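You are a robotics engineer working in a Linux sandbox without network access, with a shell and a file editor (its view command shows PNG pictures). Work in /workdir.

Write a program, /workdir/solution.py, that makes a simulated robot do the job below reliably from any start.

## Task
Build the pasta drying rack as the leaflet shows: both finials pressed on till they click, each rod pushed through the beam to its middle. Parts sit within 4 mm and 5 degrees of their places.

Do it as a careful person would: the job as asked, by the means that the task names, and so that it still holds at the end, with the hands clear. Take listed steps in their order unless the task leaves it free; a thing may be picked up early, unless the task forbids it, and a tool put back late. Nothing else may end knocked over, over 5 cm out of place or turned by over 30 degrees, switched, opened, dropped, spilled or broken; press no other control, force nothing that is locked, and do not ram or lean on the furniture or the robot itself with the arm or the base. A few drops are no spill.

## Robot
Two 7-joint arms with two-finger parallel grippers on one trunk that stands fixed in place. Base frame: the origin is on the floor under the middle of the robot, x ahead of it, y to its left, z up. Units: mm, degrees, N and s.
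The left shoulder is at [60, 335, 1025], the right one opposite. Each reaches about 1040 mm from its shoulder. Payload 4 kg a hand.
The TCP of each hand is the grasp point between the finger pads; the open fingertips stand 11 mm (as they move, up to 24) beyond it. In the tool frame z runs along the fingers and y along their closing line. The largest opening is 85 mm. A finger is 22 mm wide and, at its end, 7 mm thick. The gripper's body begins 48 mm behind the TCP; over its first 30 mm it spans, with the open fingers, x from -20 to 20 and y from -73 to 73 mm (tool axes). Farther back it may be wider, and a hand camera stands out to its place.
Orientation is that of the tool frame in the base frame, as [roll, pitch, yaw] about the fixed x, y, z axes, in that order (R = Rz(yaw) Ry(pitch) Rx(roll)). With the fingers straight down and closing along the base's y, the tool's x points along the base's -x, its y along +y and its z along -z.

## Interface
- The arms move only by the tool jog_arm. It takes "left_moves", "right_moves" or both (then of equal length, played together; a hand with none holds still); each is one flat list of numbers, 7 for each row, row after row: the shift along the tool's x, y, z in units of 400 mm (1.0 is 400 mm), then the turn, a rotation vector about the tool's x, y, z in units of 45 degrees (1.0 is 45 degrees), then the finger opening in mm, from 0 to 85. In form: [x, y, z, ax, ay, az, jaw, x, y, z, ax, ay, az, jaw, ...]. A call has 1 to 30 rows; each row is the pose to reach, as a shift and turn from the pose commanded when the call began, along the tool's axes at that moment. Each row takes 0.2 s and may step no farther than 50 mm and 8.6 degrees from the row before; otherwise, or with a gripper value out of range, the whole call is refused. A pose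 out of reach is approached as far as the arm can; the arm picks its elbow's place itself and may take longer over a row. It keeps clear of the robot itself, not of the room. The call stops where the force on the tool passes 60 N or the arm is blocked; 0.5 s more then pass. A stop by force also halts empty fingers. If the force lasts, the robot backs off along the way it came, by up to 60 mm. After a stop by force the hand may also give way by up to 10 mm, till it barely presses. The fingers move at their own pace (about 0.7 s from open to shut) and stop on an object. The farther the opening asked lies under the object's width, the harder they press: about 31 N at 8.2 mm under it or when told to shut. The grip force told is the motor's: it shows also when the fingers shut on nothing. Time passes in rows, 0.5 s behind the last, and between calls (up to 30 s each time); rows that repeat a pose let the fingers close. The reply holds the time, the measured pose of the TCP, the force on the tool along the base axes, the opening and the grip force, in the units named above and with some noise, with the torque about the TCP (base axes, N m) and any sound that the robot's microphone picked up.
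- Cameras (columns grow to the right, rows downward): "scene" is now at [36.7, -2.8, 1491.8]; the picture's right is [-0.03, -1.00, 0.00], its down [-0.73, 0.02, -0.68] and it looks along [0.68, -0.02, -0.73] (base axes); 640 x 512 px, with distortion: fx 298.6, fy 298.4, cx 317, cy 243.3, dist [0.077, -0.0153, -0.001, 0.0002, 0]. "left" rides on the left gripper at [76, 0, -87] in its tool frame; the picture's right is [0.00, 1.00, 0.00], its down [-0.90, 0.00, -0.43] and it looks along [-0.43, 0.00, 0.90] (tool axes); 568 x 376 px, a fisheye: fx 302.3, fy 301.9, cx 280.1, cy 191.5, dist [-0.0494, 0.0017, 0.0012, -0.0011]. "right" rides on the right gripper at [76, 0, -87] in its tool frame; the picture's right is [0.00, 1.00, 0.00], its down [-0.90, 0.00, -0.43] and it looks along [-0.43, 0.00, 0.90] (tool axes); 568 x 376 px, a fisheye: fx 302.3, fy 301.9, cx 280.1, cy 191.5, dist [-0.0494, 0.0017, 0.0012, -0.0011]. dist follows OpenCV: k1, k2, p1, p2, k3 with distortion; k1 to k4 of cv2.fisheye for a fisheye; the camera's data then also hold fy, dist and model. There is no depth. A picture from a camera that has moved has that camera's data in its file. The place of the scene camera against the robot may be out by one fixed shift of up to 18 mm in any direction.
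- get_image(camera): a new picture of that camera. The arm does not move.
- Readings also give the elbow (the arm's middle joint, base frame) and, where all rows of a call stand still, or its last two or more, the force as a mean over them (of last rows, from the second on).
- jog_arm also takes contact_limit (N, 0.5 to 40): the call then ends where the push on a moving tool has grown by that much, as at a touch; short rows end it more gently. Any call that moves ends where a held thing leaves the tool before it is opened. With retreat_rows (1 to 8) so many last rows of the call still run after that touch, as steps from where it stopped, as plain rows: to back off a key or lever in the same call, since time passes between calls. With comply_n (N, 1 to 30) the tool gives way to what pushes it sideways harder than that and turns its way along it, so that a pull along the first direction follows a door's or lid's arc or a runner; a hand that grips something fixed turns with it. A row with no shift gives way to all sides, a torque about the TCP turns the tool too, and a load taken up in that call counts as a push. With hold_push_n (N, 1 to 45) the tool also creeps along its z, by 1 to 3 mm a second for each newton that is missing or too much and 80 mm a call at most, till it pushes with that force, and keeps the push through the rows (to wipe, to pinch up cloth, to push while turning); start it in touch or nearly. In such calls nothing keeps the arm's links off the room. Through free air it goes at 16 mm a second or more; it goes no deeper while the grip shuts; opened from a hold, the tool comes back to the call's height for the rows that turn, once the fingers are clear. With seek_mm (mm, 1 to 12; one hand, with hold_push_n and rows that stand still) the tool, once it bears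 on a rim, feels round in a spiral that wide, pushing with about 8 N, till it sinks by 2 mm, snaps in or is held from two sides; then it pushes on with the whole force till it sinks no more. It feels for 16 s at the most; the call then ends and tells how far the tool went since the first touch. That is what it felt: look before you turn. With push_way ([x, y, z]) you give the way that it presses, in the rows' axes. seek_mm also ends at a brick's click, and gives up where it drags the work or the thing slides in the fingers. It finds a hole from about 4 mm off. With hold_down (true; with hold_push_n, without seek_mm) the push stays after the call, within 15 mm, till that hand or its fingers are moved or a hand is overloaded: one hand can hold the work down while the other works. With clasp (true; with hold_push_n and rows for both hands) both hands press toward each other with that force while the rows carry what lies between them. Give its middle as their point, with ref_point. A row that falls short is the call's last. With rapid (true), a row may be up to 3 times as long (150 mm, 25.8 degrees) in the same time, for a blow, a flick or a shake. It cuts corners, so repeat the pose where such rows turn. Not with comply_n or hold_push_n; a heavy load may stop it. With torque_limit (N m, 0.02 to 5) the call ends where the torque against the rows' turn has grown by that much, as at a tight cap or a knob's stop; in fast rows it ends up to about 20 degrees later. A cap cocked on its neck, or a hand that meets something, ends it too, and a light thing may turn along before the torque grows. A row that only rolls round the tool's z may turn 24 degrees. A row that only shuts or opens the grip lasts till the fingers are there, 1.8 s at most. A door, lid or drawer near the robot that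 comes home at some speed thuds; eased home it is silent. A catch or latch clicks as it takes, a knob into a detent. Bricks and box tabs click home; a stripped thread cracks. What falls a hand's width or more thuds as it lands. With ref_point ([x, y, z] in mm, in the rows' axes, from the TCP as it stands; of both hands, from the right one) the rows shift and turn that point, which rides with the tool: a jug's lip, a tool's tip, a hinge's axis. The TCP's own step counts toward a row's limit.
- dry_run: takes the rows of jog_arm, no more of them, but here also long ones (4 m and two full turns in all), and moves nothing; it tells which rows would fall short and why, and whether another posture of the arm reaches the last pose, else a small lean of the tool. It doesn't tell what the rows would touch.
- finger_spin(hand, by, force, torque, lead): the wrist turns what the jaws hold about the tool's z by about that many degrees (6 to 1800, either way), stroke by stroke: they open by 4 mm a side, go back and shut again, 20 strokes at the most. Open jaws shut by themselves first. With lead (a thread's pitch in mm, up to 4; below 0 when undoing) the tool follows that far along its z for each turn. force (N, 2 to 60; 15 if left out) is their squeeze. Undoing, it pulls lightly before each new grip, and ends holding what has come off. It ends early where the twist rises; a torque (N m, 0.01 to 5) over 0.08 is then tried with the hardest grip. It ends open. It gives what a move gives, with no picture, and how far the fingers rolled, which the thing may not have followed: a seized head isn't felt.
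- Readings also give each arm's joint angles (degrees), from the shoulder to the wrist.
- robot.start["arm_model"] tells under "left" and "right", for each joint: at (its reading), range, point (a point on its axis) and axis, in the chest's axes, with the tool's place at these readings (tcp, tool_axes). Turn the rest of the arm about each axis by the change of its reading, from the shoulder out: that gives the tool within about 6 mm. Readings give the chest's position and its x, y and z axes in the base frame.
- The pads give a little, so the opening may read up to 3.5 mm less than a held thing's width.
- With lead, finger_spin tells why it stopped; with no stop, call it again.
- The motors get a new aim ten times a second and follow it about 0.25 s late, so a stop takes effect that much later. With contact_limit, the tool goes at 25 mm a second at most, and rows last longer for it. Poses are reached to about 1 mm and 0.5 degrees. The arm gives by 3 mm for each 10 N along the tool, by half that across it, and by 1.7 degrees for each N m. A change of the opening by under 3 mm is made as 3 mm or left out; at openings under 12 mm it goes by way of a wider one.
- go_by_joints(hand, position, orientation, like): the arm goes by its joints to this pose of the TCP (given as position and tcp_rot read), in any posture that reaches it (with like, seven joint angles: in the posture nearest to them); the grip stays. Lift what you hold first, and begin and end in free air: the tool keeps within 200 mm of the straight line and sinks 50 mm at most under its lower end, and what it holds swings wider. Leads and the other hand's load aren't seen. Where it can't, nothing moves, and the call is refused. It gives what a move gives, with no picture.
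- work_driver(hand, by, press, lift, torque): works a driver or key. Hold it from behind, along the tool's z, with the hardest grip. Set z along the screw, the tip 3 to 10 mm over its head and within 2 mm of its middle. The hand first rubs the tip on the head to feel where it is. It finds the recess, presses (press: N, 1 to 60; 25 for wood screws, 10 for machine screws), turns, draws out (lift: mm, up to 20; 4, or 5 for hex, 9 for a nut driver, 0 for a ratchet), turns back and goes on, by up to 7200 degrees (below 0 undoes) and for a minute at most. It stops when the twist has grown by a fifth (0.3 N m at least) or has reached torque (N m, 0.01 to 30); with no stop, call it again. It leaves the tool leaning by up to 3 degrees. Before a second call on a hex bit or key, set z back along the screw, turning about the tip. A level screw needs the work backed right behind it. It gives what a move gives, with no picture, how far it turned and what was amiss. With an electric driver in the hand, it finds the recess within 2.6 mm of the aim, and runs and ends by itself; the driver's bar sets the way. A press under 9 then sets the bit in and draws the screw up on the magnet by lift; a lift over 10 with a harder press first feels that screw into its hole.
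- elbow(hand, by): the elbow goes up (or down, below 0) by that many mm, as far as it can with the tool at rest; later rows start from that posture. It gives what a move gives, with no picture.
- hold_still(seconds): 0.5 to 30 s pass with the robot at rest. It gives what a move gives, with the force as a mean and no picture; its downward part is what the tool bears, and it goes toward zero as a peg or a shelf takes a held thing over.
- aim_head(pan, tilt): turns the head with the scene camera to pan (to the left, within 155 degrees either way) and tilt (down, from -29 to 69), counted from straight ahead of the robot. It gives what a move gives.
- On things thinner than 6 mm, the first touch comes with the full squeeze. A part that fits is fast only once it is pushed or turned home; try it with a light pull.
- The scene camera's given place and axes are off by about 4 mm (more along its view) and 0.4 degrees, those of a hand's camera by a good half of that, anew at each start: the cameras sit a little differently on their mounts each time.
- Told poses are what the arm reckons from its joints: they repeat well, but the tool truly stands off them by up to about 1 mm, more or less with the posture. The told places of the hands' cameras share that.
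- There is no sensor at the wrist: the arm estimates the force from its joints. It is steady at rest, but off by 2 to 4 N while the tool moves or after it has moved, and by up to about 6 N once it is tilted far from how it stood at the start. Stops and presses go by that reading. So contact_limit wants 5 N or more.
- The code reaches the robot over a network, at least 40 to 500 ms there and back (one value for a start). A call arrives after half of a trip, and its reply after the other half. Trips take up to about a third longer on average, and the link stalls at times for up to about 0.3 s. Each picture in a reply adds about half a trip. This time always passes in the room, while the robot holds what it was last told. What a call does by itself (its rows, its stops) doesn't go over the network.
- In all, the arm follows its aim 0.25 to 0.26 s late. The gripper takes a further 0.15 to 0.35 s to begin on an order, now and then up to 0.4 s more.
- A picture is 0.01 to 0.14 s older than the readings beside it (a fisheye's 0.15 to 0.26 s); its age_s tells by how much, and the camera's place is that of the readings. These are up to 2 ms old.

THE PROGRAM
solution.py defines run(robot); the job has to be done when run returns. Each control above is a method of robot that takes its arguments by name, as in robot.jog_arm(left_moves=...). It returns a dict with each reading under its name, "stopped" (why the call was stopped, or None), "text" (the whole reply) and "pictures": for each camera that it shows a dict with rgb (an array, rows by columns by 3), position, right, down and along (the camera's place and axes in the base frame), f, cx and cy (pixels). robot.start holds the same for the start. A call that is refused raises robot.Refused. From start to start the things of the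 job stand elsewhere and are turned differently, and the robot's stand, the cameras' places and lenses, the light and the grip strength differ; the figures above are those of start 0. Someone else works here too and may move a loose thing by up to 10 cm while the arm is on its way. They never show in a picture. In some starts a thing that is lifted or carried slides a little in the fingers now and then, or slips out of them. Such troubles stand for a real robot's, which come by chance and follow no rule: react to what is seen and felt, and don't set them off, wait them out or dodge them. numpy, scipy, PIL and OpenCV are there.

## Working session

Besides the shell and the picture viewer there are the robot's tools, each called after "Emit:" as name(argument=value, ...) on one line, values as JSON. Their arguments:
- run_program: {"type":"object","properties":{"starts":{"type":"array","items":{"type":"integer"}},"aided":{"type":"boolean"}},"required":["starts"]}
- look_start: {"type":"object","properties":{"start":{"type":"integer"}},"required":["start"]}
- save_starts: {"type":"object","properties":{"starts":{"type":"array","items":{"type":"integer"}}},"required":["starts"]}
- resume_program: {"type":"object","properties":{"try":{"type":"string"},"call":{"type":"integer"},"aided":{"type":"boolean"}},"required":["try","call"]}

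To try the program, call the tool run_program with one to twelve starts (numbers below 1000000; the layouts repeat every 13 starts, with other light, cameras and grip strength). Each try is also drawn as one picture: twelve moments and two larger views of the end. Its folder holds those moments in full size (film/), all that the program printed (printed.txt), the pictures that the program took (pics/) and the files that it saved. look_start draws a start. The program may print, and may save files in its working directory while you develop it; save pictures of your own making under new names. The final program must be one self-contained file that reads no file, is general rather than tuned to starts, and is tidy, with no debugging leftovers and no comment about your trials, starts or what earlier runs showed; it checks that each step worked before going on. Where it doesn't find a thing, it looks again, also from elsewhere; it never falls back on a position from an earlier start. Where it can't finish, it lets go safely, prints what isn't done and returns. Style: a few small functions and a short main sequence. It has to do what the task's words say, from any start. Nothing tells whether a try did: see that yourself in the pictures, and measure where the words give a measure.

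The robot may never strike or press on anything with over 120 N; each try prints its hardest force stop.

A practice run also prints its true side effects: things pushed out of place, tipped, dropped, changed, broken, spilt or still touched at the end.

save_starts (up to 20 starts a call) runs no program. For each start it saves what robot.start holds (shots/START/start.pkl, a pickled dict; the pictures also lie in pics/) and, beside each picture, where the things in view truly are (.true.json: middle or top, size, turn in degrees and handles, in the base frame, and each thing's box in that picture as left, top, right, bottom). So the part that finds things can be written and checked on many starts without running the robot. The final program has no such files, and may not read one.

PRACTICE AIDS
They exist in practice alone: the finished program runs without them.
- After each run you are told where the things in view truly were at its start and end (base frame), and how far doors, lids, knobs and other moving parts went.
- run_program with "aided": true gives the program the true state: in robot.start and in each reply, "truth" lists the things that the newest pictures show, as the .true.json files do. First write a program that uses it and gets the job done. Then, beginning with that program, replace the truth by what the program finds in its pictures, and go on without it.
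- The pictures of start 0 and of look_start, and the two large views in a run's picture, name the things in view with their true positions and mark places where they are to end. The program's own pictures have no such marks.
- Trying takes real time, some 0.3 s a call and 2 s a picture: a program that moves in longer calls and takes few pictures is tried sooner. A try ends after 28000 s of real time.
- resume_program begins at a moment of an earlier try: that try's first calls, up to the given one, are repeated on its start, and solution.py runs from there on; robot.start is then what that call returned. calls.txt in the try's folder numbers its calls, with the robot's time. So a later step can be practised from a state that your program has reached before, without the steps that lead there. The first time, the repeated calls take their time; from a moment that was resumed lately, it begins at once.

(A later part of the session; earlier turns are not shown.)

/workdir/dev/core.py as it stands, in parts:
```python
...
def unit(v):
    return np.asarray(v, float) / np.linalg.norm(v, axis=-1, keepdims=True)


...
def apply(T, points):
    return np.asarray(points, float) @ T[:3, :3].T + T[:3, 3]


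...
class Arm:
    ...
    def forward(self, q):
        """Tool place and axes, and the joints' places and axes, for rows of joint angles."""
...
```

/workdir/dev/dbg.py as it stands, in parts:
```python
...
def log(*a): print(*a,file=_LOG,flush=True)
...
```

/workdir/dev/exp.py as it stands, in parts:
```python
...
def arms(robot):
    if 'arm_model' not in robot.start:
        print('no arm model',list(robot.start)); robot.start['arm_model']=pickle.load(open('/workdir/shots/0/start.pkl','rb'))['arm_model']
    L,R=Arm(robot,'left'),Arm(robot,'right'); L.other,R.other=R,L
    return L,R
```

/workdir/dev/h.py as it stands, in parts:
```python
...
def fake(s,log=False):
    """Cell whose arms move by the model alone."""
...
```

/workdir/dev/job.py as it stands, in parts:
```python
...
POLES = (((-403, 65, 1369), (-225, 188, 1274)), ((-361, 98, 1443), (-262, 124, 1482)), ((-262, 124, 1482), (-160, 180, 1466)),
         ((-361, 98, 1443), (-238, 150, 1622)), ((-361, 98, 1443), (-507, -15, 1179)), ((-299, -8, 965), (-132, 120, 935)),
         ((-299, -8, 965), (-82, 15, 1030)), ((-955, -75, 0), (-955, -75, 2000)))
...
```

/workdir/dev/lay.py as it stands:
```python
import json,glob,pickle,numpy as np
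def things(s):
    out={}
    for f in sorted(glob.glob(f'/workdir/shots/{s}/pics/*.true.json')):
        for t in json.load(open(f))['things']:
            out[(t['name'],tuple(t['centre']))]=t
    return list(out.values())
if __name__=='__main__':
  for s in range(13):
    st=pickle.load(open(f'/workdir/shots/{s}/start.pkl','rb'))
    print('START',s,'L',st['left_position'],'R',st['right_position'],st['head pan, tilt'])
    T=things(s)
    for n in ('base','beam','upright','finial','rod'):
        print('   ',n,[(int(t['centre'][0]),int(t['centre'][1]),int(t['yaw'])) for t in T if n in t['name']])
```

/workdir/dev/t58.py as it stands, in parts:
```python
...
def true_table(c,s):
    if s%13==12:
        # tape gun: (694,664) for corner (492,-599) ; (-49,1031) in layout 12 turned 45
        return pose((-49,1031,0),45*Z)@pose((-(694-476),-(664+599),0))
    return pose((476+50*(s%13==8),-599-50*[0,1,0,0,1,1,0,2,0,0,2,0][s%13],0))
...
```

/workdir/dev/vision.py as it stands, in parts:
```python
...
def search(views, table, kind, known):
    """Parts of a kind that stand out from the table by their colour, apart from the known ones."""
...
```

```bash
cd /workdir/dev; cat > st9.py <<'E'
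from h import *
c=fake(0); arms=dict(l=c.arms[0],r=c.arms[1])
rows=[]
for f in sorted(glob.glob('/workdir/runs/*/log.txt')):
    run,s=map(int,re.search(r'runs/(\d+)_start(\d+)',f).groups())
    if run<24: continue
    prev=None
    for l in open(f):
        m=re.search(r'([\d.]+) (\w) gbj (\[[^]]*\]).* q(\[[^]]*\]) dq (\d+)',l)
        cur=m and (float(m.group(1)),m.group(2),np.array(eval(m.group(4)),float))
        if cur and prev and cur[1]==prev[1] and 'stopped' not in l:
            at,R,_,_=arms[cur[1]].forward(np.linspace(prev[2],cur[2],11))
            rot=np.degrees(Rotation.from_matrix(R[:-1].transpose(0,2,1)@R[1:]).magnitude()); L=np.linalg.norm(np.diff(at,axis=0),axis=1)
            rows.append((run,s,cur[0],cur[0]-prev[0],rot.sum(),L.sum(),int(m.group(5)),*prev[2],*cur[2]))
        prev=cur
R=np.array(rows); dt=R[:,3]; A,B=R[:,7:14],R[:,14:21]; D=np.abs(A-B)
from scipy.optimize import least_squares
f=lambda p:np.max([D.max(1)*p[0],R[:,4]*p[1],R[:,5]*p[2]],0)+p[3]
o=least_squares(lambda p:f(p)-dt,[.045,.04,.004,1],loss='cauchy',f_scale=.1); r=dt-f(o.x); print(len(R),o.x*100)
m=np.minimum(abs(A[:,5]),abs(B[:,5])); cross=A[:,5]*B[:,5]<0
for name,k in dict(far=(m>=20)&~cross,near10=(m<20)&(m>=10)&~cross,near5=(m<10)&(m>=4)&~cross,at0=(m<4),cross_near=cross&(m<10)&(m>=4),cross10=cross&(m>=10)&(m<20),cross20=cross&(m>=20)).items():
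    print(name,k.sum(),np.percentile(r[k],[10,50,90,97,99,100]),'slow %.3f'%(r[k]>0.6).mean(),'dq',np.percentile(R[k,6],[50,90,100]))
for i in np.argsort(-r)[:24]: print(R[i,:2].astype(int),R[i,2:4],'%.1f'%r[i],R[i,4:7].astype(int),A[i].astype(int),(B-A)[i].astype(int))
E
python st9.py
```

```text
4975 [ 5.07  2.35  0.44 80.48]
far 4174 [-0.23 -0.    0.24  0.54  0.84  4.69] slow 0.027 dq [ 1.  3. 12.]
near10 240 [-0.09  0.05  0.37  0.76  1.33  3.29] slow 0.058 dq [1. 3. 6.]
near5 99 [-0.08  0.09  0.35  0.82  1.39  2.43] slow 0.040 dq [1. 4. 8.]
at0 115 [-0.18  0.07  0.57  1.47  2.21  2.43] slow 0.096 dq [ 1.  5. 11.]
cross_near 95 [-0.15  0.06  0.41  0.97  1.03  1.25] slow 0.074 dq [ 2.  5. 13.]
cross10 153 [-0.1   0.05  0.26  0.83  1.35  1.82] slow 0.046 dq [1. 4. 8.]
cross20 99 [-0.09  0.1   0.26  0.36  0.43  1.46] slow 0.010 dq [1. 4. 5.]
[26 33] [153.9   9.9] 4.7 [128 115   1] [  4  45  18  92 -91  49  43] [ 10  -3   6  11 -49 -20 -87]
[25 20] [342.9  10. ] 4.7 [129 117   1] [  9  46  26  92 -95  54  45] [  6  -3  -1  11 -46 -24 -89]
[24  7] [175.6   9.7] 4.6 [127 126   0] [  2  44  14  92 -89  48  42] [ 12  -2  10  11 -52 -19 -85]
[26 37] [153.6  10.2] 4.0 [132  81   2] [  39   50   50   98 -104   55   38] [  12    0    1    5  -38  -27 -106]
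[39 85] [155.1   9.6] 4.0 [130 105   1] [ 14  47  35  93 -97  57  44] [  5  -3  -3  10 -40 -24 -95]
[26 26] [145.3   9.2] 3.5 [128 116   1] [  37   48   50  102 -109   54   36] [  8  -1   2  10 -38 -22 -96]
[26 32] [127.1   8.7] 3.5 [130 250   0] [ 26  43  23 104  26 -59 -98] [ -3  -6 -29   9 -87  18 -49]
[29 52] [302.7   8.7] 3.4 [125 127   1] [  32   46   41  101 -104   49   33] [ 11   0   8  11 -45 -18 -89]
[26 35] [208.4   9.1] 3.3 [122  91   1] [  31   46   42  100 -102   54   41] [  2   0  -7  -1 -31 -22 -98]
[25 18] [383.6   8.3] 3.3 [132 121   2] [  -3   51  -51   62 -138  -61 -126] [ 11 -12  27  25  32  51  83]
[26 29] [158.4   8.8] 3.0 [129 118   0] [  39   48   50  103 -107   52   33] [ 11   1   7  10 -39 -20 -99]
[31 65] [134.3   8.5] 2.8 [127 114   1] [  34   47   45  101 -104   51   33] [ 12   1   9  11 -41 -17 -96]
[29 59] [132.6   7.9] 2.8 [117 103   1] [ 12  47  31  92 -94  55  43] [  6  -3   1  10 -38 -20 -85]
[25 22] [75.9  8. ] 2.5 [122 142   3] [-19  57 -59  93 -37 -18 -16] [ 21  -6   3  -2 -49 -52 -92]
[36 73] [116.9   7.5] 2.5 [115 102   3] [-22  57 -60  95 -37 -25 -12] [ 16  -1  -2  -9 -42 -41 -83]
[31 71] [68.8  7.7] 2.4 [118 177   2] [-22  63 -68  95 -15  -3 -14] [  8  -1   2   7 -33 -52 -88]
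[26 26] [74.8  7.8] 2.4 [123 176   2] [-11  61 -60  89 -15  -8 -24] [ 15  -3   3   7 -44 -61 -90]
[39 71] [105.1   7.3] 2.3 [117 172   1] [-23  64 -68  95  -9  -2 -19] [ 10  -2   3   7 -39 -53 -83]
[39 87] [199.2   7.7] 2.2 [118 136   2] [  38   50   45   94 -100   54   25] [  2   1   4   6 -31 -14 -93]
[27 48] [183.8   8. ] 2.2 [121 121   2] [  38   49   48  100 -102   56   33] [  2   1  -1   0 -30 -18 -99]
[27 48] [116.    6.8] 2.0 [113 137   3] [-22  58 -65 101 -28 -35 -28] [ 20   0  -4 -11 -50 -46 -79]
[36 77] [169.8   7. ] 1.9 [124  94   1] [ 14  36   7 112  59  61 -62] [ -1  -6  -4  18  45 -11  84]
[39 90] [117.5   6.8] 1.9 [123  88   0] [ 18  36  12 112  56  60 -60] [ -5  -6  -8  19  48 -10  81]
[25 21] [441.7   4.3] 1.8 [22 76  1] [ 21  51  33  72  60 -17 -59] [ -1  -3 -10 -11 -32  33  27]
```

```bash
cd /workdir/dev; cat >> st9.py <<'E'
print('---')
far=(m>=20)&~cross
for lo,hi in ((0,30),(30,60),(60,80),(80,100),(100,110),(110,120),(120,140),(140,400)):
    k=far&(R[:,4]>=lo)&(R[:,4]<hi); print('rot',lo,k.sum(),'slow %.3f'%(r[k]>0.6).mean(),'>1: %.3f'%(r[k]>1).mean())
for lo,hi in ((0,100),(100,200),(200,300),(300,400),(400,900)):
    k=far&(R[:,5]>=lo)&(R[:,5]<hi)&(R[:,4]<100); print('len',lo,k.sum(),'slow %.3f'%(r[k]>0.6).mean(),'>1: %.3f'%(r[k]>1).mean())
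k=np.where(far&(R[:,4]<110))[0]
for i in k[np.argsort(-r[k])[:14]]: print(R[i,:2].astype(int),R[i,2:4],'%.1f'%r[i],R[i,4:7].astype(int),A[i].astype(int),(B-A)[i].astype(int))
k=np.where(~far&(R[:,4]<100))[0]; print()
for i in k[np.argsort(-r[k])[:14]]: print(R[i,:2].astype(int),R[i,2:4],'%.1f'%r[i],R[i,4:7].astype(int),A[i].astype(int),(B-A)[i].astype(int))
E
python st9.py | sed -n '/---/,$p'
```

```text
---
rot 0 2130 slow 0.026 >1: 0.001
rot 30 470 slow 0.026 >1: 0.002
rot 60 251 slow 0.028 >1: 0.000
rot 80 475 slow 0.027 >1: 0.004
rot 100 84 slow 0.036 >1: 0.024
rot 110 100 slow 0.050 >1: 0.040
rot 120 162 slow 0.099 >1: 0.099
rot 140 502 slow 0.000 >1: 0.000
len 0 724 slow 0.022 >1: 0.000
len 100 1568 slow 0.029 >1: 0.003
len 200 726 slow 0.033 >1: 0.001
len 300 192 slow 0.005 >1: 0.000
len 400 116 slow 0.009 >1: 0.000
[29 54] [408.4   6.2] 1.6 [101 360   4] [-15  39 -53  91  91  42   0] [ 44  21  11 -18  17  18  74]
[33 73] [46.2  4. ] 1.6 [  7 110  12] [-36  52 -86  94 -65  67 107] [ 24  -4  21 -31  -3  15 -14]
[25 24] [180.3   5.2] 1.3 [ 83 153   3] [ 13  47  22  88  60 -50 -64] [  8  -3   1   0 -61  27 -28]
[27 38] [194.    5.7] 1.3 [109  76   0] [ 20  36  16 112  55  58 -59] [-4 -5 -8 16 42 -9 71]
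[25 21] [555.5   3.6] 1.1 [ 20 259   4] [ -9  49 -50 110 -47 -76  49] [ 22  -2 -13  -5 -33  -9   8]
[29 57] [725.7   4.5] 1.1 [ 84 173   1] [29 39  2 98 63 46 -5] [ 0  3  1  2 51  7 39]
[25 21] [247.2   3.5] 1.1 [ 46 160   0] [ 24  33  13  88 -68  46  67] [  4 -25  -9  32 -14 -25 -32]
[31 66] [915.8   3.7] 1.1 [ 18 151   0] [ 30  27   7 114  46  23 -79] [ 10  -3 -17  -4  25  25 -36]
[39 87] [532.6   2.6] 1.0 [ 12 170   1] [  10   46  -50  108  103   87 -129] [-13   9   5   9  11 -10 -16]
[39 87] [550.    3.1] 1.0 [ 25 295   2] [  10   49  -40  102  113   90 -132] [ 24  -3  -6 -12 -26  -4   6]
[39 86] [215.6   4.2] 1.0 [ 84 112   4] [ 32  61  40  50 -50  79  78] [  0 -18  -3  36 -28 -11 -48]
[25 21] [612.4   2.9] 0.9 [ 12 206   1] [ 11  33 -32 100 -78 -56  56] [ 23   4   3  -1 -16  -8   2]
[25 25] [103.7   3.4] 0.9 [ 35 212   1] [-88  44 -42  68 -17  79 -61] [ 33   0  14   7  12  -1 -30]
[24 12] [681.1   3.7] 0.9 [ 72 147   1] [-11  19  49 104   6  63 -89] [-26  30   1 -15 -24  13 -39]

[25 21] [441.7   4.3] 1.8 [22 76  1] [ 21  51  33  72  60 -17 -59] [ -1  -3 -10 -11 -32  33  27]
[26 27] [794.    4.8] 1.7 [ 21 289   0] [ 27  35  26 115  44   3 -79] [ 13 -11 -36  -6  26  45 -35]
[39 71] [816.6   4. ] 1.7 [ 25 112   2] [ 12  44  27  66  60 -15 -73] [  4  -9 -11  10 -30  27  21]
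[36 80] [761.2   3.9] 1.5 [ 11 148   2] [ 15  31   9 110  52  -3 -61] [  7  -7 -21   5  18  31 -31]
[39 86] [259.6   4.8] 1.5 [44 74  3] [ 38  57  22  69 114 -26 -24] [ 19   1   2  11  -3  50 -34]
[25 25] [722.3   3.9] 1.4 [ 36 170   3] [   0   39   76  112   61   -6 -133] [ 20   1  19   4  34 -25  -7]
[29 59] [57.7  5.1] 1.3 [73 91  2] [ -1  56 -40  82 -46   6  44] [ 11   0   0  -7 -15 -28 -60]
[31 72] [82.5  4. ] 1.2 [55 22  1] [  6  56 -40  75 -62 -18  -8] [  7   0  -2  -5 -16 -21 -40]
[26 36] [157.1   4.7] 1.1 [ 69 269   2] [-14  55  12  66  60 -32 127] [  6  -4   8   5 -56  50   4]
[25 24] [391.3   3.4] 1.0 [17 88  1] [ 24  50  41  68  46  -2 -59] [  2  -5 -11  -4 -31  25  31]
[39 71] [252.3   4.1] 1.0 [ 75 320   1] [  11   49   34   54   75  -37 -102] [ 11  -4  21  12 -45  45 -17]
[24 12] [151.5   3.1] 1.0 [36 72  1] [-140  -26  -92  118    7    6  102] [ 26  26  20   1 -11  10   1]
[27 39] [837.1   3.5] 1.0 [ 28 254   1] [ 16  34  35 110  54 -44 -47] [ 28 -20  -8  18 -34  34   2]
[26 29] [94.   3.6] 1.0 [42 45  0] [ 23  36   6  99 120  -1   8] [ 9  6 -9  1 -7 36 36]
```

```bash
cd /workdir/dev; cat > t67.py <<'E'
from h import *
from t58 import true_table
cells={s:fake(s) for s in range(13)}; rows=[]
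for f in sorted(glob.glob('/workdir/runs/*/log.txt')):
    run,s=map(int,re.search(r'runs/(\d+)_start(\d+)',f).groups())
    c=cells[s%13]; a=c.arms[1]; Q=[];fl=[]; T=true_table(c,s)
    for l in open(f):
        m=re.search(r' r (gbj|move) .* q(\[[^]]*\])',l)
        if m: Q.append(eval(m.group(2))); fl.append('leant' in l)
    if not Q: continue
    Q=np.array(Q,float); tw=np.linspace(*apply(T,POLES[0]),30)
    _,_,P,A=a.forward(Q); L=np.linspace(P[:,1],P[:,3],43,axis=1); D=np.linalg.norm(L[:,:,None]-tw,axis=-1)
    for n in range(len(Q)):
        i,k=np.unravel_index(D[n].argmin(),D[n].shape); v=unit(tw[k]-L[n,i]); side=v@A[n,3]; fw=v@np.cross(A[n,3],A[n,2])
        rows.append((run,s,n,fl[n],D[n].min(),i*10,k,np.degrees(np.arctan2(side,fw)),*Q[n]))
R=np.array(rows); seen=set(); n=0
print('run start n leant d r k angle q')
for r in R[np.argsort(R[:,4])]:
    key=(r[1],r[3],r[7]//20)
    if key in seen or r[4]>100: continue
    seen.add(key); print(r.astype(int).tolist()); n+=1
    if n>40: break
E
python t67.py
```

```text
run start n leant d r k angle q
[38, 78, 2, 1, 34, 320, 29, -7, 162, -43, 123, 83, 15, 76, 128]
[38, 78, 0, 0, 35, 320, 24, 116, 140, -42, 88, 88, 37, 93, 130]
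[29, 58, 0, 0, 51, 320, 24, -160, -20, 28, 24, 77, -16, 74, -128]
[39, 71, 0, 0, 52, 330, 19, -159, -33, 24, 11, 84, -7, 72, -130]
[38, 78, 1, 0, 53, 320, 29, 85, 152, -50, 102, 74, 28, 65, 112]
[29, 58, 1, 0, 60, 320, 28, -153, -9, 31, 28, 71, -23, 76, -127]
[31, 62, 1, 0, 64, 410, 10, -74, -71, 33, -104, 104, 31, 84, 142]
[26, 32, 0, 0, 70, 320, 29, -174, -4, 31, 54, 81, -30, 88, -125]
[26, 36, 1, 0, 71, 410, 10, -75, -71, 32, -103, 104, 30, 84, 143]
[29, 58, 2, 0, 72, 310, 29, -131, -1, 35, 32, 66, -28, 78, -126]
[27, 46, 311, 1, 74, 350, 29, -96, -29, 39, -30, 126, 139, 40, -143]
[27, 46, 308, 0, 74, 350, 29, -51, -26, 48, -27, 127, 147, 47, -151]
[39, 84, 171, 1, 77, 310, 29, -70, 0, 41, -5, 66, 84, 2, -69]
[24, 7, 1, 0, 79, 410, 8, -78, -75, 31, -104, 106, 30, 82, 146]
[31, 73, 10, 1, 80, 390, 2, -80, -67, 21, -103, 111, 23, 75, 137]
[31, 70, 0, 0, 81, 350, 17, -163, -51, 24, -4, 82, 2, 74, -133]
[31, 66, 126, 0, 83, 330, 29, -43, -13, 46, -27, 116, 138, 46, -145]
[36, 70, 1, 0, 83, 350, 18, -158, -48, 24, -6, 82, -2, 74, -132]
[25, 16, 60, 0, 84, 320, 23, 123, -42, 49, -99, 89, 61, 89, 128]
[27, 46, 310, 0, 85, 350, 29, -18, -28, 55, -30, 126, 150, 54, -150]
[36, 83, 154, 0, 86, 330, 29, -90, -14, 48, 30, 101, -100, 52, 127]
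[31, 73, 0, 0, 87, 370, 7, -78, -50, 20, -88, 101, 20, 78, 142]
[25, 16, 48, 0, 89, 310, 29, 71, -33, 54, -43, 120, 84, 1, -14]
[27, 43, 0, 0, 89, 330, 27, -171, -22, 28, 31, 82, -14, 74, -129]
[29, 52, 181, 0, 89, 310, 29, -79, -6, 51, 42, 87, 61, -73, -68]
[29, 50, 29, 0, 90, 350, 10, -86, -62, 16, -94, 109, 16, 73, 143]
[25, 16, 9, 0, 90, 310, 29, 95, -28, 56, -78, 99, 89, 61, 74]
[36, 82, 0, 0, 92, 330, 25, -168, -27, 26, 22, 85, -10, 74, -130]
[26, 35, 153, 0, 92, 310, 29, -86, 1, 46, 29, 115, 43, -45, -39]
[31, 66, 121, 0, 93, 330, 29, -39, -11, 47, -28, 124, 140, 54, -151]
[24, 7, 79, 0, 93, 400, 10, -87, -73, 29, -97, 108, 23, 80, 145]
[36, 76, 5, 0, 93, 310, 29, -57, -3, 50, 13, 86, -52, 76, 141]
[36, 70, 106, 0, 94, 320, 29, -100, -10, 45, 29, 108, -104, 50, 131]
[31, 62, 277, 0, 95, 420, 0, -95, -95, 33, -122, 118, 28, 82, 144]
[31, 72, 3, 0, 95, 420, 0, -104, -97, 34, -122, 118, 28, 82, 145]
[36, 76, 10, 0, 95, 310, 29, -64, 0, 48, 12, 89, -54, 73, 139]
[31, 66, 152, 0, 95, 330, 29, 65, -32, 60, -66, 112, 114, 61, -113]
[36, 70, 87, 0, 96, 320, 29, -93, -10, 46, 25, 118, 60, -57, -31]
[31, 66, 144, 0, 96, 330, 29, 40, -25, 59, -59, 114, 121, 64, -111]
[27, 39, 92, 0, 96, 310, 29, -99, 3, 45, 39, 83, 88, -64, -67]
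[29, 54, 69, 0, 97, 310, 29, -82, 5, 42, 11, 39, -8, 100, 142]
```

```bash
cd /workdir; grep -n 'STEP\|TROUBLE\|SURVEY\|plan_taking (\|refine (' runs/039_start78/log.txt | cut -c1-250 | tail -42; ls runs/039_start78/film
```

```text
1383:TROUBLE Trouble the fingers cannot get down to the rod ['set_right', 'shift_rod', 'grip_part']
1402:  < refine (np.float64(0.98), True, [793.0, -85.0, 754.0, -0.0, -0.0, 3.0])
1408:  < refine (np.float64(0.99), True, [748.0, -466.0, 756.0, 0.0, -0.0, 38.0])
1414:  < refine (np.float64(1.0), True, [722.0, -433.0, 756.0, 0.0, -0.0, 38.0])
1420:  < refine (np.float64(0.99), True, [671.0, -366.0, 756.0, 0.0, -0.0, 38.0])
1426:  < refine (np.float64(0.4), False, [983.0, 3.0, 746.0, 0.0, -0.0, 10.0])
1432:  < refine (np.float64(0.39), True, [1120.0, -18.0, 756.0, 0.0, -0.0, 90.0])
1438:  < refine (np.float64(0.28), True, [972.0, 67.0, 756.0, -0.0, 0.0, 3.0])
1444:  < refine (np.float64(0.96), True, [985.0, -54.0, 757.0, 0.0, 2.0, 1.0])
1450:  < refine (np.float64(0.67), False, [1097.0, 5.0, 746.0, 0.0, -0.0, 177.0])
1469:  < refine (np.float64(0.88), True, [792.0, -82.0, 753.0, -0.0, -0.0, 3.0])
1475:  < refine (np.float64(0.93), True, [721.0, -433.0, 756.0, 0.0, -0.0, 38.0])
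1481:  < refine (np.float64(0.99), True, [671.0, -366.0, 756.0, 0.0, -0.0, 38.0])
1487:  < refine (np.float64(0.99), True, [748.0, -466.0, 756.0, 0.0, -0.0, 38.0])
1497:  < refine (np.float64(0.97), True, [794.0, -85.0, 754.0, -0.0, -0.0, 3.0])
1503:  < refine (np.float64(0.99), True, [722.0, -433.0, 756.0, -0.0, 0.0, 38.0])
1509:  < refine (np.float64(0.99), True, [749.0, -466.0, 756.0, 0.0, -0.0, 38.0])
1515:  < refine (np.float64(0.99), True, [671.0, -366.0, 756.0, 0.0, -0.0, 38.0])
1521:  < refine (np.float64(0.89), False, [780.0, -43.0, 773.0, -0.0, 0.0, 4.0])
1527:  < refine (np.float64(0.9), True, [782.0, -42.0, 770.0, -0.0, 0.0, 4.0])
1528:  SURVEY [793.5, -84.8, 753.6, -0.0, -0.0, 2.8] [('rod', 722.0, -433.0, 756.0), ('rod', 749.0, -466.0, 756.0), ('rod', 671.0, -366.0, 756.0), ('rod', 780.0, -43.0, 773.0)]
1529:STEP 8 rod 640
1552:TROUBLE Trouble the fingers cannot get down to the rod ['set_right', 'shift_rod', 'grip_part']
1571:  < refine (np.float64(0.98), True, [793.0, -85.0, 754.0, -0.0, -0.0, 3.0])
1577:  < refine (np.float64(1.0), True, [721.0, -434.0, 756.0, 0.0, -0.0, 38.0])
1583:  < refine (np.float64(1.0), True, [747.0, -467.0, 756.0, 0.0, -0.0, 38.0])
1589:  < refine (np.float64(1.0), True, [669.0, -368.0, 756.0, 0.0, -0.0, 38.0])
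1595:  < refine (np.float64(0.57), False, [985.0, -57.0, 746.0, -0.0, -0.0, 1.0])
1601:  < refine (np.float64(0.49), True, [983.0, 2.0, 756.0, -0.0, -0.0, 3.0])
1620:  < refine (np.float64(0.84), True, [793.0, -83.0, 753.0, -0.0, -0.0, 3.0])
1626:  < refine (np.float64(1.0), True, [721.0, -432.0, 756.0, 0.0, -0.0, 38.0])
1632:  < refine (np.float64(1.0), True, [670.0, -367.0, 756.0, -0.0, 0.0, 38.0])
1638:  < refine (np.float64(1.0), True, [747.0, -467.0, 756.0, 0.0, -0.0, 38.0])
1648:  < refine (np.float64(0.97), True, [793.0, -84.0, 754.0, -0.0, -0.0, 3.0])
1654:  < refine (np.float64(0.85), True, [721.0, -434.0, 756.0, 0.0, -0.0, 38.0])
1660:  < refine (np.float64(1.0), True, [670.0, -367.0, 756.0, -0.0, 0.0, 38.0])
1666:  < refine (np.float64(0.99), True, [748.0, -466.0, 756.0, -0.0, 0.0, 38.0])
1672:  < refine (np.float64(0.91), False, [781.0, -43.0, 773.0, -0.0, 0.0, 4.0])
1678:  < refine (np.float64(0.93), True, [782.0, -41.0, 770.0, -0.0, 0.0, 4.0])
1679:  SURVEY [793.5, -84.3, 753.7, -0.0, -0.0, 2.8] [('rod', 721.0, -434.0, 756.0), ('rod', 670.0, -367.0, 756.0), ('rod', 748.0, -466.0, 756.0), ('rod', 781.0, -43.0, 773.0)]
1680:STEP 8 rod 692
1709:TROUBLE Trouble the fingers cannot get down to the rod ['set_right', 'shift_rod', 'grip_part']
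00_0s.png
01_35s.png
02_85s.png
03_125s.png
04_200s.png
05_280s.png
06_442s.png
07_618s.png
08_764s.png
09_894s.png
10_1108s.png
11_1246s.png
```

```bash
cd /workdir; grep -n 'STEP\|TROUBLE\|plan_taking (' runs/039_start78/log.txt | cut -c1-200 | sed -n '11,50p'; n=$(grep -n 'held up' runs/039_start78/log.txt | head -1 | cut -d: -f1); sed -n "$((n-62)),$((n+1))p" runs/039_start78/log.txt | sed 's/, /,/g; s/  */ /g' | grep -v 'look v' | cut -c1-190
```

```text
470:STEP 5 rod 185
472:  < plan_taking ('left', (-72, 54, 0), [739.0, 395.9, 756.0, 0.0, 0.0, -22.5], [0.0, 0.0, 0.0], '')
524:STEP 6 rod 218
526:  < plan_taking ('left', (-72, 54, 0), [724.1, 356.5, 756.0, 0.0, 0.0, -22.4], [0.0, 0.0, 0.0], '')
575:STEP 7 rod 248
577:  < plan_taking ('left', (-72, 54, 0), [708.5, 317.3, 756.0, -0.0, -0.0, -22.6], [0.0, 0.0, 0.0], '')
628:STEP 8 rod 280
630:  < plan_taking ('left', (-72, 47, 0), [692.1, 278.7, 756.0, 0.0, -0.0, -22.6], [0.0, 0.0, 0.0], '')
647:TROUBLE Trouble the left hand has lost its part ['insert', 'travel', 'travel', 'swing', 'read']
770:STEP 8 rod 324
772:  < plan_taking ('right', (-72, 54, 0), [731.1, 216.0, 755.9, 0.0, 0.0, -6.8], [0.0, 0.0, 0.0], '')
805:TROUBLE Trouble the right hand has lost its part ['insert', 'travel', 'travel', 'swing', 'read']
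870:STEP 8 rod 364
872:  < plan_taking ('right', (-72, 54, 0), [690.1, 216.4, 755.9, 0.0, -0.0, 1.5], [0.0, 0.0, 0.0], '')
927:TROUBLE Trouble the right hand has lost its part ['insert', 'slide_rod', 'move', 'read']
1058:STEP 8 rod 445
1060:  < plan_taking ('right', (54, 45, 0), [696.7, -398.3, 756.0, 0.0, -0.0, 38.0], [0.0, 0.0, 0.0], '')
1083:TROUBLE Trouble the right hand was held up: None ['insert', 'line_up', 'go']
1232:STEP 8 rod 508
1234:  < plan_taking ('right', (-72, 54, 0), [729.7, 225.2, 756.0, 0.0, -0.0, 55.9], [0.0, 0.0, 0.0], '')
1249:  < plan_taking ('left', (-72, 47, 0), [732.6, 226.0, 746.2, 0.0, -0.0, 55.8], [0.0, 0.0, 0.0], '')
1383:TROUBLE Trouble the fingers cannot get down to the rod ['set_right', 'shift_rod', 'grip_part']
1529:STEP 8 rod 640
1552:TROUBLE Trouble the fingers cannot get down to the rod ['set_right', 'shift_rod', 'grip_part']
1680:STEP 8 rod 692
1709:TROUBLE Trouble the fingers cannot get down to the rod ['set_right', 'shift_rod', 'grip_part']
 < refine (np.float64(0.99),True,[695.0,-400.0,756.0,0.0,-0.0,38.0])
 767.9 l gbj [652.9,327.9,1011.8] F[0.7,-0.5,-1.1] w85.1/0.1 q[-28,56,-81,62,59,93,148] dq 0 
 770.1 l gbj [562.3,495.2,1051.1] F[1.3,-1.2,-0.1] w85.1/0.1 q[-60,60,-106,81,68,96,152] dq 2 
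 773.2 l gbj [520.1,458.3,1029.6] F[1.7,0.4,-0.9] w85.1/0.0 q[-54,50,-87,77,50,96,156] dq 1 
 774.8 r gbj [562.2,-504.8,1052.1] F[1.0,-1.8,0.4] w84.8/0.0 q[18,32,69,83,139,-76,52] dq 0 
 > refine
 fit v68 base s4 share 0.95 d[-1.7,0.1,0.2,-0.0,-0.0,-0.2] at [793.3,-84.9,753.7] 0.0s
 fit v68 base s4 share 0.95 d[-0.9,-0.0,-0.8,-0.1,-0.0,-0.3] at [794.1,-85.0,752.7] 0.0s
 fit v68 base s4 share 0.59 d[-10.7,6.3,-0.4,0.0,-0.1,-0.3] at [784.3,-78.7,779.1] 0.0s
 < refine (np.float64(0.95),True,[793.0,-85.0,754.0,-0.0,-0.0,3.0])
 > refine
 fit v71 rod s4 share 0.88 d[1.4,-1.6,0.0,-0.0,0.0,-0.9] at [721.4,-434.1,756.0] 0.0s
 fit v71 rod s4 share 0.96 d[1.6,-1.1,1.0,-0.8,1.0,-1.2] at [721.6,-433.6,757.0] 0.0s
 fit v71 rod s4 share 0.88 d[1.3,-1.7,0.0,-0.0,0.0,-0.9] at [721.3,-434.2,756.0] 0.0s
 fit v71 rod s4 share 0.81 d[3.2,-3.7,0.1,-0.0,-0.0,-0.9] at [723.2,-436.2,746.1] 0.0s
 < refine (np.float64(0.88),True,[721.0,-434.0,756.0,-0.0,0.0,38.0])
 > refine
 fit v65 rod s4 share 1.00 d[-0.5,-2.2,-0.0,0.0,-0.0,-0.7] at [669.5,-367.2,756.0] 0.0s
 fit v65 rod s4 share 1.00 d[-0.4,-2.2,-0.2,-0.1,0.2,-0.8] at [669.6,-367.2,755.8] 0.0s
 fit v65 rod s4 share 1.00 d[-0.5,-2.2,-0.0,-0.0,0.0,-0.7] at [669.5,-367.2,756.0] 0.0s
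 fit v65 rod s4 share 0.91 d[2.8,-3.3,0.1,0.0,-0.0,-0.7] at [672.8,-368.3,746.1] 0.0s
 < refine (np.float64(1.0),True,[669.0,-367.0,756.0,0.0,-0.0,38.0])
 > refine
 fit v71 rod s4 share 0.94 d[1.5,-0.8,0.0,0.0,-0.0,-0.8] at [749.0,-465.8,756.0] 0.0s
 fit v71 rod s4 share 1.00 d[1.0,-1.2,0.1,-0.9,1.2,-1.5] at [748.5,-466.2,756.1] 0.0s
 fit v71 rod s4 share 0.95 d[1.6,-0.8,0.0,-0.0,0.0,-0.9] at [749.1,-465.8,756.0] 0.0s
 fit v71 rod s4 share 0.82 d[4.1,-3.7,0.2,-0.0,-0.0,-0.9] at [751.6,-468.7,746.2] 0.0s
 < refine (np.float64(0.94),True,[749.0,-466.0,756.0,0.0,-0.0,38.0])
 > refine
 fit v68 rod s4 share 0.87 d[-0.8,-0.8,0.0,0.0,-0.0,-1.0] at [696.7,-398.3,756.0] 0.0s
 fit v68 rod s4 share 0.96 d[-1.0,-1.1,-0.1,0.3,-0.1,-0.8] at [696.5,-398.6,755.9] 0.0s
 fit v68 rod s4 share 0.88 d[-0.8,-0.8,0.0,-0.0,0.0,-1.0] at [696.7,-398.3,756.0] 0.0s
 fit v68 rod s4 share 0.92 d[2.2,-6.2,0.2,-0.0,-0.0,-1.0] at [699.7,-403.7,746.2] 0.0s
 < refine (np.float64(0.87),True,[697.0,-398.0,756.0,0.0,-0.0,38.0])
 SURVEY [793.3,-84.9,753.7,-0.0,-0.0,2.8] [('rod',721.0,-434.0,756.0),('rod',669.0,-367.0,756.0),('rod',749.0,-466.0,756.0),('rod',697.0,-398.0,756.0)]
STEP 8 rod 445
 > plan_taking
 < plan_taking ('right',(54,45,0),[696.7,-398.3,756.0,0.0,-0.0,38.0],[0.0,0.0,0.0],'')
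 787.5 r gbj [711.6,-387.1,855.0] F[1.4,-2.0,-0.3] w84.8/0.1 q[11,62,61,93,77,-81,-61] dq 4 
 789.0 r move [739.1,-364.6,807.6] F[0.5,-4.2,-1.6] w27.7/0.0 q[12,67,58,89,72,-77,-62] e[0.2,-0.4,0.0,-0.0,-0.1,0.2] 
 > refine
 fit v72 rod s4 share 1.00 d[-0.8,-0.2,0.1,0.0,-0.0,0.3] at [695.9,-398.5,756.1] 0.0s
 fit v72 rod s4 share 1.00 d[-1.0,-0.3,0.9,-0.1,0.1,0.3] at [695.8,-398.6,756.9] 0.0s
 fit v72 rod s4 share 1.00 d[-0.8,-0.2,0.1,0.0,-0.0,0.4] at [695.9,-398.5,756.1] 0.0s
 fit v72 rod s4 share 0.98 d[1.7,2.2,0.2,0.0,-0.0,0.1] at [698.4,-396.1,746.2] 0.0s
 < refine (np.float64(1.0),True,[696.0,-398.0,756.0,0.0,-0.0,38.0])
 791.1 r move [738.0,-364.8,807.5] F[1.2,-4.6,-1.5] w27.7/0.0 q[12,67,58,89,72,-78,-61] e[-0.1,-0.3,0.0,0.0,-0.1,0.1] 
 793.2 r move [738.4,-364.4,769.8] F[0.2,-4.1,-1.6] w27.7/0.1 q[11,71,56,89,68,-77,-59] e[0.5,-0.3,0.2,0.1,-0.1,0.1] cl 
 794.6 r move [738.3,-364.4,769.8] F[0.2,-4.1,-1.5] w11.5/32.4 q[11,71,56,89,68,-77,-59] 
 796.5 r move [738.6,-365.7,860.5] F[0.0,-1.6,-3.8] w11.5/33.0 q[13,62,60,88,77,-78,-66] e[0.5,0.8,-0.8,0.0,-0.1,0.1] 
 799.5 r gbj [695.9,-226.9,865.4] F[2.0,-3.9,-1.9] w11.5/33.1 q[38,59,69,102,76,-69,-98] dq 4 
 801.9 r gbj [681.2,-101.2,981.2] F[1.4,-2.1,-2.2] w11.5/32.7 q[62,58,87,108,66,-69,-131] dq 5 
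 802.6 r move [681.6,-102.9,980.6] F[1.2,-1.6,-2.0] w11.5/32.8 q[62,58,87,108,66,-69,-130] e[0.5,1.0,-0.2,0.1,-0.1,-0.0] 
 fit v73 base+5 s2 share 0.88 d[-0.4,1.9,0.6,0.1,0.2,0.1] at [792.9,-83.0,754.1] 0.2s
 fit v73 base+5 s6 share 0.88 d[-0.4,1.9,0.6,0.1,0.2,0.1] at [792.8,-83.0,754.1] 0.2s
 fit v73 rod s7 share 0.85 d[0.1,-0.1,-0.3,0.0,-0.4,0.0] at [627.1,-99.1,969.6] 0.0s
 > line_up
 805.8 r move [722.8,-81.2,952.7] F[-6.5,-6.0,8.6] w11.5/32.5 q[59,63,83,102,60,-65,-133] e[5.5,-0.2,-6.4,0.2,0.9,0.2] 
TROUBLE Trouble the right hand was held up: None ['insert','line_up','go']
 > withdraw
```

View /workdir/runs/039_start78/film/11_1246s.png

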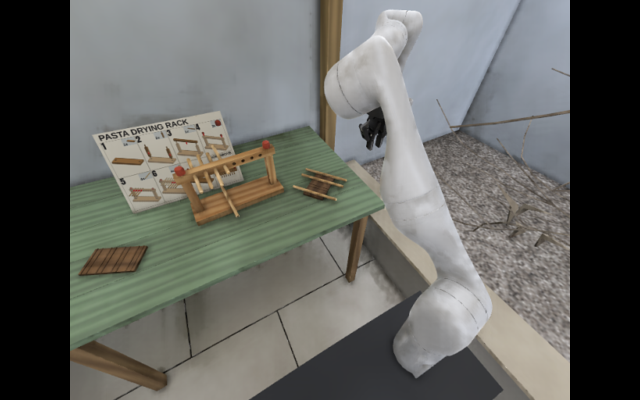

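```bash
cd /workdir; f() { sed -n "$1p" runs/039_start78/log.txt | sed 's/ q\[[^]]*\]//; s/, /,/g; s/  */ /g' | grep -v 'look v\|s6 share\|rod s4 share\|refine\|base s4' | cut -c1-170; }; f 915,929; echo ...; f 1083,1092; echo ...; f 1228,1383 | grep -v gbj | head -90
```

```text
 fit v61 rod s7 share 0.97 d[0.4,-0.0,-0.3,-0.0,-0.2,0.0] at [668.3,-72.8,933.3] 0.0s
 689.7 r move [590.6,-78.1,954.3] F[-0.1,-2.0,-0.8] w11.5/32.8 e[-0.4,0.6,-0.1,-0.3,0.1,0.2] 
 > start_rod
 691.1 r move [605.9,-76.6,954.2] F[0.1,-1.8,-1.3] w11.2/33.1 e[-0.2,-0.1,0.3,-0.0,0.0,-0.1] cl 
 fit v62 beam+2 s1 share 0.91 d[0.2,0.0,-0.3,-0.0,-0.0,-0.0] at [793.7,-83.2,931.7] 0.1s
 693.6 r move [614.8,-76.7,954.9] F[1.2,-2.5,-1.5] w11.2/32.7 e[0.3,0.4,-0.2,0.1,0.1,-0.1] cl 
 < start_rod True
 > slide_rod
 694.3 r move [615.7,-76.6,961.1] F[1.6,-2.2,-2.3] w11.2/32.6 e[0.3,0.4,-0.2,0.1,0.0,-0.1] 
 EXC move Trouble the right hand has lost its part
TROUBLE Trouble the right hand has lost its part ['insert','slide_rod','move','read']
 > withdraw
 697.5 r move [585.7,-77.1,954.4] F[2.8,-1.3,-1.1] w0.0/24.9 e[-0.2,-0.6,0.0,0.0,-0.2,-0.2] 
...
TROUBLE Trouble the right hand was held up: None ['insert','line_up','go']
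 > withdraw
 807.3 r move [681.1,-101.5,980.2] F[3.1,-2.8,-4.0] w11.5/32.7 e[-0.6,-0.0,0.2,-0.1,0.3,0.1] 
 > put_down
 810.6 r gbj [814.6,65.5,1056.4] F[1.5,-3.0,-3.5] w11.5/32.7 dq 5 
 813.4 r gbj [752.7,278.8,848.9] F[0.8,-3.3,-1.8] w11.5/32.5 dq 5 
 814.6 r move [752.4,278.7,780.5] F[0.8,-2.8,-2.6] w11.5/32.4 e[0.7,-0.1,-0.9,0.1,0.1,0.1] 
 816.3 r move [753.7,278.4,770.5] F[0.5,-2.6,0.2] w11.5/33.1 e[8.1,1.1,-7.6,0.0,0.2,0.2] cl stopped in row 6 (right hand): the force on the tool changed by as much as was
 817.5 r move [752.4,278.9,770.5] F[0.2,-3.0,-0.9] w27.7/0.1 
 818.6 r move [751.5,279.4,848.0] F[1.1,-3.8,-2.4] w27.7/0.1 e[-1.0,-1.3,0.9,-0.4,-0.4,-0.2] 
...
 SURVEY [793.1,-84.5,753.7,-0.0,-0.0,2.8] [('rod',722.0,-434.0,756.0),('rod',749.0,-466.0,756.0),('rod',671.0,-367.0,756.0),('rod',730.0,225.0,756.0)]
STEP 8 rod 508
 > plan_taking
 < plan_taking ('right',(-72,54,0),[729.7,225.2,756.0,0.0,-0.0,55.9],[0.0,0.0,0.0],'')
 910.9 r move [689.5,165.8,807.3] F[1.1,-3.3,-1.5] w28.0/0.0 e[0.0,-0.0,0.3,-0.1,-0.2,0.0] 
 913.6 r move [666.3,131.9,848.5] F[-0.1,-3.3,-4.1] w28.0/0.1 e[-0.5,-0.2,-0.1,-0.2,-0.1,0.1] 
 > plan_taking
 < plan_taking ('left',(-72,47,0),[732.6,226.0,746.2,0.0,-0.0,55.8],[0.0,0.0,0.0],'')
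 943.8 l move [692.6,166.3,801.6] F[0.9,-2.0,1.3] w28.3/0.1 e[0.4,0.5,-0.1,0.0,0.4,0.2] 
 945.9 l move [691.9,167.9,800.9] F[1.0,-2.4,0.4] w28.3/0.2 e[-0.0,-0.4,0.2,-0.0,-0.1,0.2] 
 948.0 l move [692.2,167.6,763.9] F[0.4,-3.1,4.7] w28.3/0.0 e[0.7,-0.0,-0.5,-0.1,-0.1,0.1] cl 
 949.4 l move [692.1,167.3,764.3] F[0.4,-3.1,5.0] w12.0/33.4 
 951.2 l move [692.1,167.3,852.8] F[0.7,-2.8,-0.9] w12.0/32.4 e[-0.4,0.1,0.0,-0.1,-0.1,0.1] 
 957.6 l move [552.6,-79.6,990.7] F[-0.2,-2.2,-3.3] w11.5/33.2 e[-0.1,-0.0,0.1,0.2,0.1,0.0] 
 fit v85 base+5 s2 share 0.46 d[-1.2,1.1,-0.5,0.0,0.1,0.2] at [792.0,-83.4,753.0] 0.2s
 fit v85 rod s7 share 0.54 d[2.2,0.5,1.5,-0.4,0.1,0.2] at [627.2,-76.8,973.8] 0.0s
 > line_up
 960.7 l move [599.3,-75.1,954.1] F[0.0,-1.6,2.0] w11.5/33.1 e[0.8,-0.2,-0.8,-0.2,0.7,0.1] 
 fit v86 base+5 s2 share 0.76 d[-3.9,-0.5,0.6,-0.1,0.5,0.7] at [793.5,-83.5,754.1] 0.2s
 fit v86 rod s7 share 0.49 d[2.9,0.1,-1.5,-0.2,-2.4,0.2] at [673.6,-73.1,937.4] 0.0s
 963.1 l move [596.5,-77.4,951.4] F[1.6,-1.0,1.3] w11.5/32.7 e[0.5,-0.2,0.0,-0.1,0.2,0.1] 
 fit v87 base+5 s2 share 0.81 d[0.5,0.3,0.2,-0.1,0.5,0.1] at [792.9,-83.2,753.7] 0.2s
 fit v87 rod s7 share 0.54 d[1.7,0.0,-1.5,-0.2,0.4,0.2] at [671.5,-74.2,939.4] 0.0s
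 965.5 l move [595.0,-78.5,947.0] F[1.2,-1.2,2.4] w11.5/33.1 e[0.3,0.6,0.1,-0.0,-0.0,-0.1] 
 fit v88 base+5 s2 share 0.89 d[-0.2,0.0,-0.5,0.0,0.2,-0.4] at [792.7,-83.2,753.0] 0.2s
 fit v88 rod s7 share 0.57 d[1.2,0.0,-0.9,-0.2,0.7,0.2] at [670.4,-74.8,936.3] 0.0s
 967.9 l move [598.6,-76.8,943.3] F[0.2,-2.3,1.8] w11.5/33.1 e[0.0,0.2,0.4,0.1,-0.2,-0.0] 
 > start_rod
 969.4 l move [606.3,-76.9,945.3] F[-0.6,-1.9,2.0] w11.5/32.8 e[-3.4,0.5,-6.4,-0.1,-0.2,0.1] cl stopped in row 4 (left hand): the force on the tool changed by as much as 
 fit v89 beam+2 s1 share 0.84 d[0.4,0.0,0.2,-0.0,1.7,-0.0] at [799.0,-82.8,931.6] 0.1s
 < start_rod False
 971.6 l move [594.0,-76.4,942.4] F[1.2,-2.1,0.3] w11.5/33.1 e[-0.4,-0.4,1.3,-0.3,0.2,-0.2] 
 > line_up
 972.4 l move [593.8,-76.6,941.9] F[1.2,-1.8,0.6] w11.5/32.9 e[-0.9,-0.2,1.5,-0.2,0.2,-0.2] 
 fit v90 base+5 s2 share 0.89 d[-0.2,0.6,-0.4,0.0,0.2,0.1] at [792.5,-82.6,753.1] 0.2s
 fit v90 rod s7 share 0.59 d[2.2,0.0,-1.9,-0.2,0.5,0.2] at [669.4,-73.6,935.2] 0.0s
 974.8 l move [598.6,-75.7,939.9] F[-0.4,-2.3,1.2] w11.5/32.6 e[-0.2,-0.5,1.1,0.1,0.3,-0.1] 
 > start_rod
 976.4 l move [606.6,-76.5,943.0] F[-1.6,-3.1,2.7] w11.5/32.7 e[-2.7,0.5,-6.2,0.0,0.4,-0.1] cl stopped in row 4 (left hand): the force on the tool changed by as much as w
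 fit v91 beam+2 s1 share 0.86 d[0.5,-0.6,0.5,-0.0,1.4,-0.1] at [797.8,-83.0,932.1] 0.1s
 < start_rod False
 978.9 l move [593.7,-75.8,939.3] F[2.1,-2.0,0.8] w11.5/33.0 e[-0.6,-0.7,1.6,0.2,-0.1,0.1] 
 > line_up
 979.7 l move [593.2,-76.0,940.9] F[1.7,-2.0,-0.1] w11.5/32.6 e[-0.9,-0.6,1.2,0.1,-0.1,0.2] 
 fit v92 base+5 s2 share 0.88 d[-0.4,-0.5,-0.5,0.0,0.2,-0.1] at [792.1,-83.1,753.0] 0.2s
 fit v92 rod s7 share 0.48 d[0.4,0.1,-0.4,-0.3,0.6,0.3] at [668.7,-73.1,934.1] 0.0s
 982.0 l move [598.6,-76.0,940.9] F[-0.1,-2.9,0.3] w11.5/32.9 e[-0.1,-0.4,1.2,0.2,-0.2,-0.1] 
 > start_rod
 983.4 l move [612.9,-76.0,942.1] F[-2.9,-1.6,1.1] w11.5/32.7 e[0.3,0.4,-0.2,0.1,-0.2,-0.1] cl 
 fit v93 beam+2 s1 share 0.83 d[0.5,-0.2,0.3,-0.1,1.1,-0.0] at [796.7,-83.1,931.8] 0.1s
 986.1 l move [615.2,-76.1,942.9] F[-1.5,-2.1,2.5] w11.5/32.4 e[-3.7,0.4,-5.7,0.1,-0.2,-0.0] cl stopped in row 3 (left hand): the force on the tool changed by as much as 
 < start_rod False
 987.2 l move [593.4,-75.8,940.0] F[2.9,-1.4,1.4] w11.5/32.8 e[-0.9,-0.8,1.7,0.1,-0.1,-0.0] 
 > line_up
 988.1 l move [593.3,-75.9,938.0] F[1.6,-1.5,2.5] w11.5/32.7 e[-0.2,-0.7,1.0,0.1,-0.2,-0.0] 
 fit v94 base+5 s2 share 0.89 d[0.3,0.1,-0.3,0.1,0.2,0.0] at [792.4,-83.0,753.2] 0.2s
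 fit v94 rod s7 share 0.58 d[0.1,-0.1,-0.0,0.0,-0.3,0.0] at [668.6,-72.3,930.2] 0.0s
 990.4 l move [596.0,-77.6,939.4] F[-2.7,-1.4,3.6] w11.5/32.8 e[-1.1,0.8,-1.9,-0.2,-0.1,-0.1] 
 > start_rod
 991.6 l move [598.6,-78.2,941.3] F[0.7,-1.7,1.8] w11.5/33.1 e[-8.1,1.1,-12.4,-0.3,-0.0,-0.1] cl stopped in row 3 (left hand): the force on the tool changed by as much as
 HEARD snap,snap
 fit v95 beam+2 s1 share 0.81 d[0.3,-0.0,-0.1,-0.0,1.4,-0.0] at [797.7,-82.9,931.5] 0.1s
 < start_rod False
 993.7 l move [593.7,-76.8,938.8] F[2.2,-2.0,1.9] w11.5/32.9 e[0.3,0.0,0.6,-0.2,-0.0,-0.1] 
 > line_up
 994.5 l move [592.5,-78.3,941.4] F[1.8,-1.5,0.5] w11.5/33.1 e[-0.1,-0.1,-0.8,0.1,0.2,0.2] 
 fit v96 base+5 s2 share 0.89 d[-0.2,0.0,-0.5,-0.0,0.3,-0.1] at [792.2,-83.0,753.0] 0.2s
 fit v96 rod s7 share 0.81 d[-0.3,-0.5,0.2,0.3,0.5,-0.2] at [668.2,-73.8,934.3] 0.0s
 996.9 l move [598.4,-78.2,940.7] F[0.1,-2.2,1.6] w11.5/32.3 e[-0.1,0.1,0.5,0.2,-0.1,0.1] 
 > start_rod
 998.3 l move [613.2,-77.5,941.0] F[0.0,-3.2,0.7] w11.5/33.0 e[0.0,0.1,0.1,-0.0,-0.1,0.1] cl 
 fit v97 beam+2 s1 share 0.86 d[0.2,-0.4,-0.2,-0.0,0.1,0.1] at [793.4,-83.3,931.3] 0.1s
 1000.8 l move [622.0,-77.0,941.1] F[-0.6,-2.3,0.6] w11.5/32.3 e[-0.0,0.1,-0.1,0.1,-0.1,0.1] cl 
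 < start_rod True
 > slide_rod
 1001.5 l move [622.0,-77.0,946.6] F[0.4,-2.8,-0.3] w11.5/32.6 e[-0.5,0.1,0.0,-0.1,0.0,0.1] 
 1006.9 l move [716.6,-71.6,943.7] F[-1.2,-2.5,0.9] w11.5/32.9 e[0.6,-0.3,-0.0,-0.1,0.1,0.1] cl 
 1007.7 l move [716.3,-71.7,942.1] F[-0.3,-1.4,4.7] w11.5/33.0 e[1.1,-0.2,-1.0,0.2,0.2,-0.5] 
 1008.9 l move [716.5,-72.4,940.1] F[0.3,-1.8,1.6] w20.7/0.1 
 1011.1 l move [636.5,-78.7,1017.5] F[1.8,-1.8,0.4] w20.7/0.1 e[0.3,-0.1,-0.0,-0.1,0.0,-0.0] 
 fit v98 base+5 s2 share 0.91 d[0.2,0.2,-0.3,-0.0,0.2,-0.0] at [792.4,-82.8,753.2] 0.2s
 > sight_seated
 fit v98 rod s0.1 share 0.59 d[0.0,-0.1,-0.0,-0.0,0.0,0.6] at [791.7,-66.5,931.7] 0.0s
 fit v98 rod s3 share 0.61 d[0.5,-0.0,0.0,-0.0,0.0,0.1] at [817.2,-64.9,931.6] 0.0s
 < sight_seated [24.9,16.6,178.5,-0.0,0.0,0.7]
 > shift_rod
 1015.8 l move [742.7,-69.9,983.3] F[0.0,-2.2,1.8] w20.7/0.0 e[0.1,0.2,0.2,0.0,-0.2,0.3] 
 fit v99 base+5 s2 share 0.87 d[0.3,-0.3,0.1,-0.0,0.2,0.0] at [792.7,-83.0,753.6] 0.2s
 fit v99 rod s0.1 share 0.70 d[0.0,0.1,-0.0,-0.0,0.0,0.9] at [817.3,-64.7,931.2] 0.0s
 fit v99 rod s3 share 0.97 d[-0.3,0.0,0.0,0.0,-0.0,-0.0] at [835.0,-63.5,930.6] 0.0s
```

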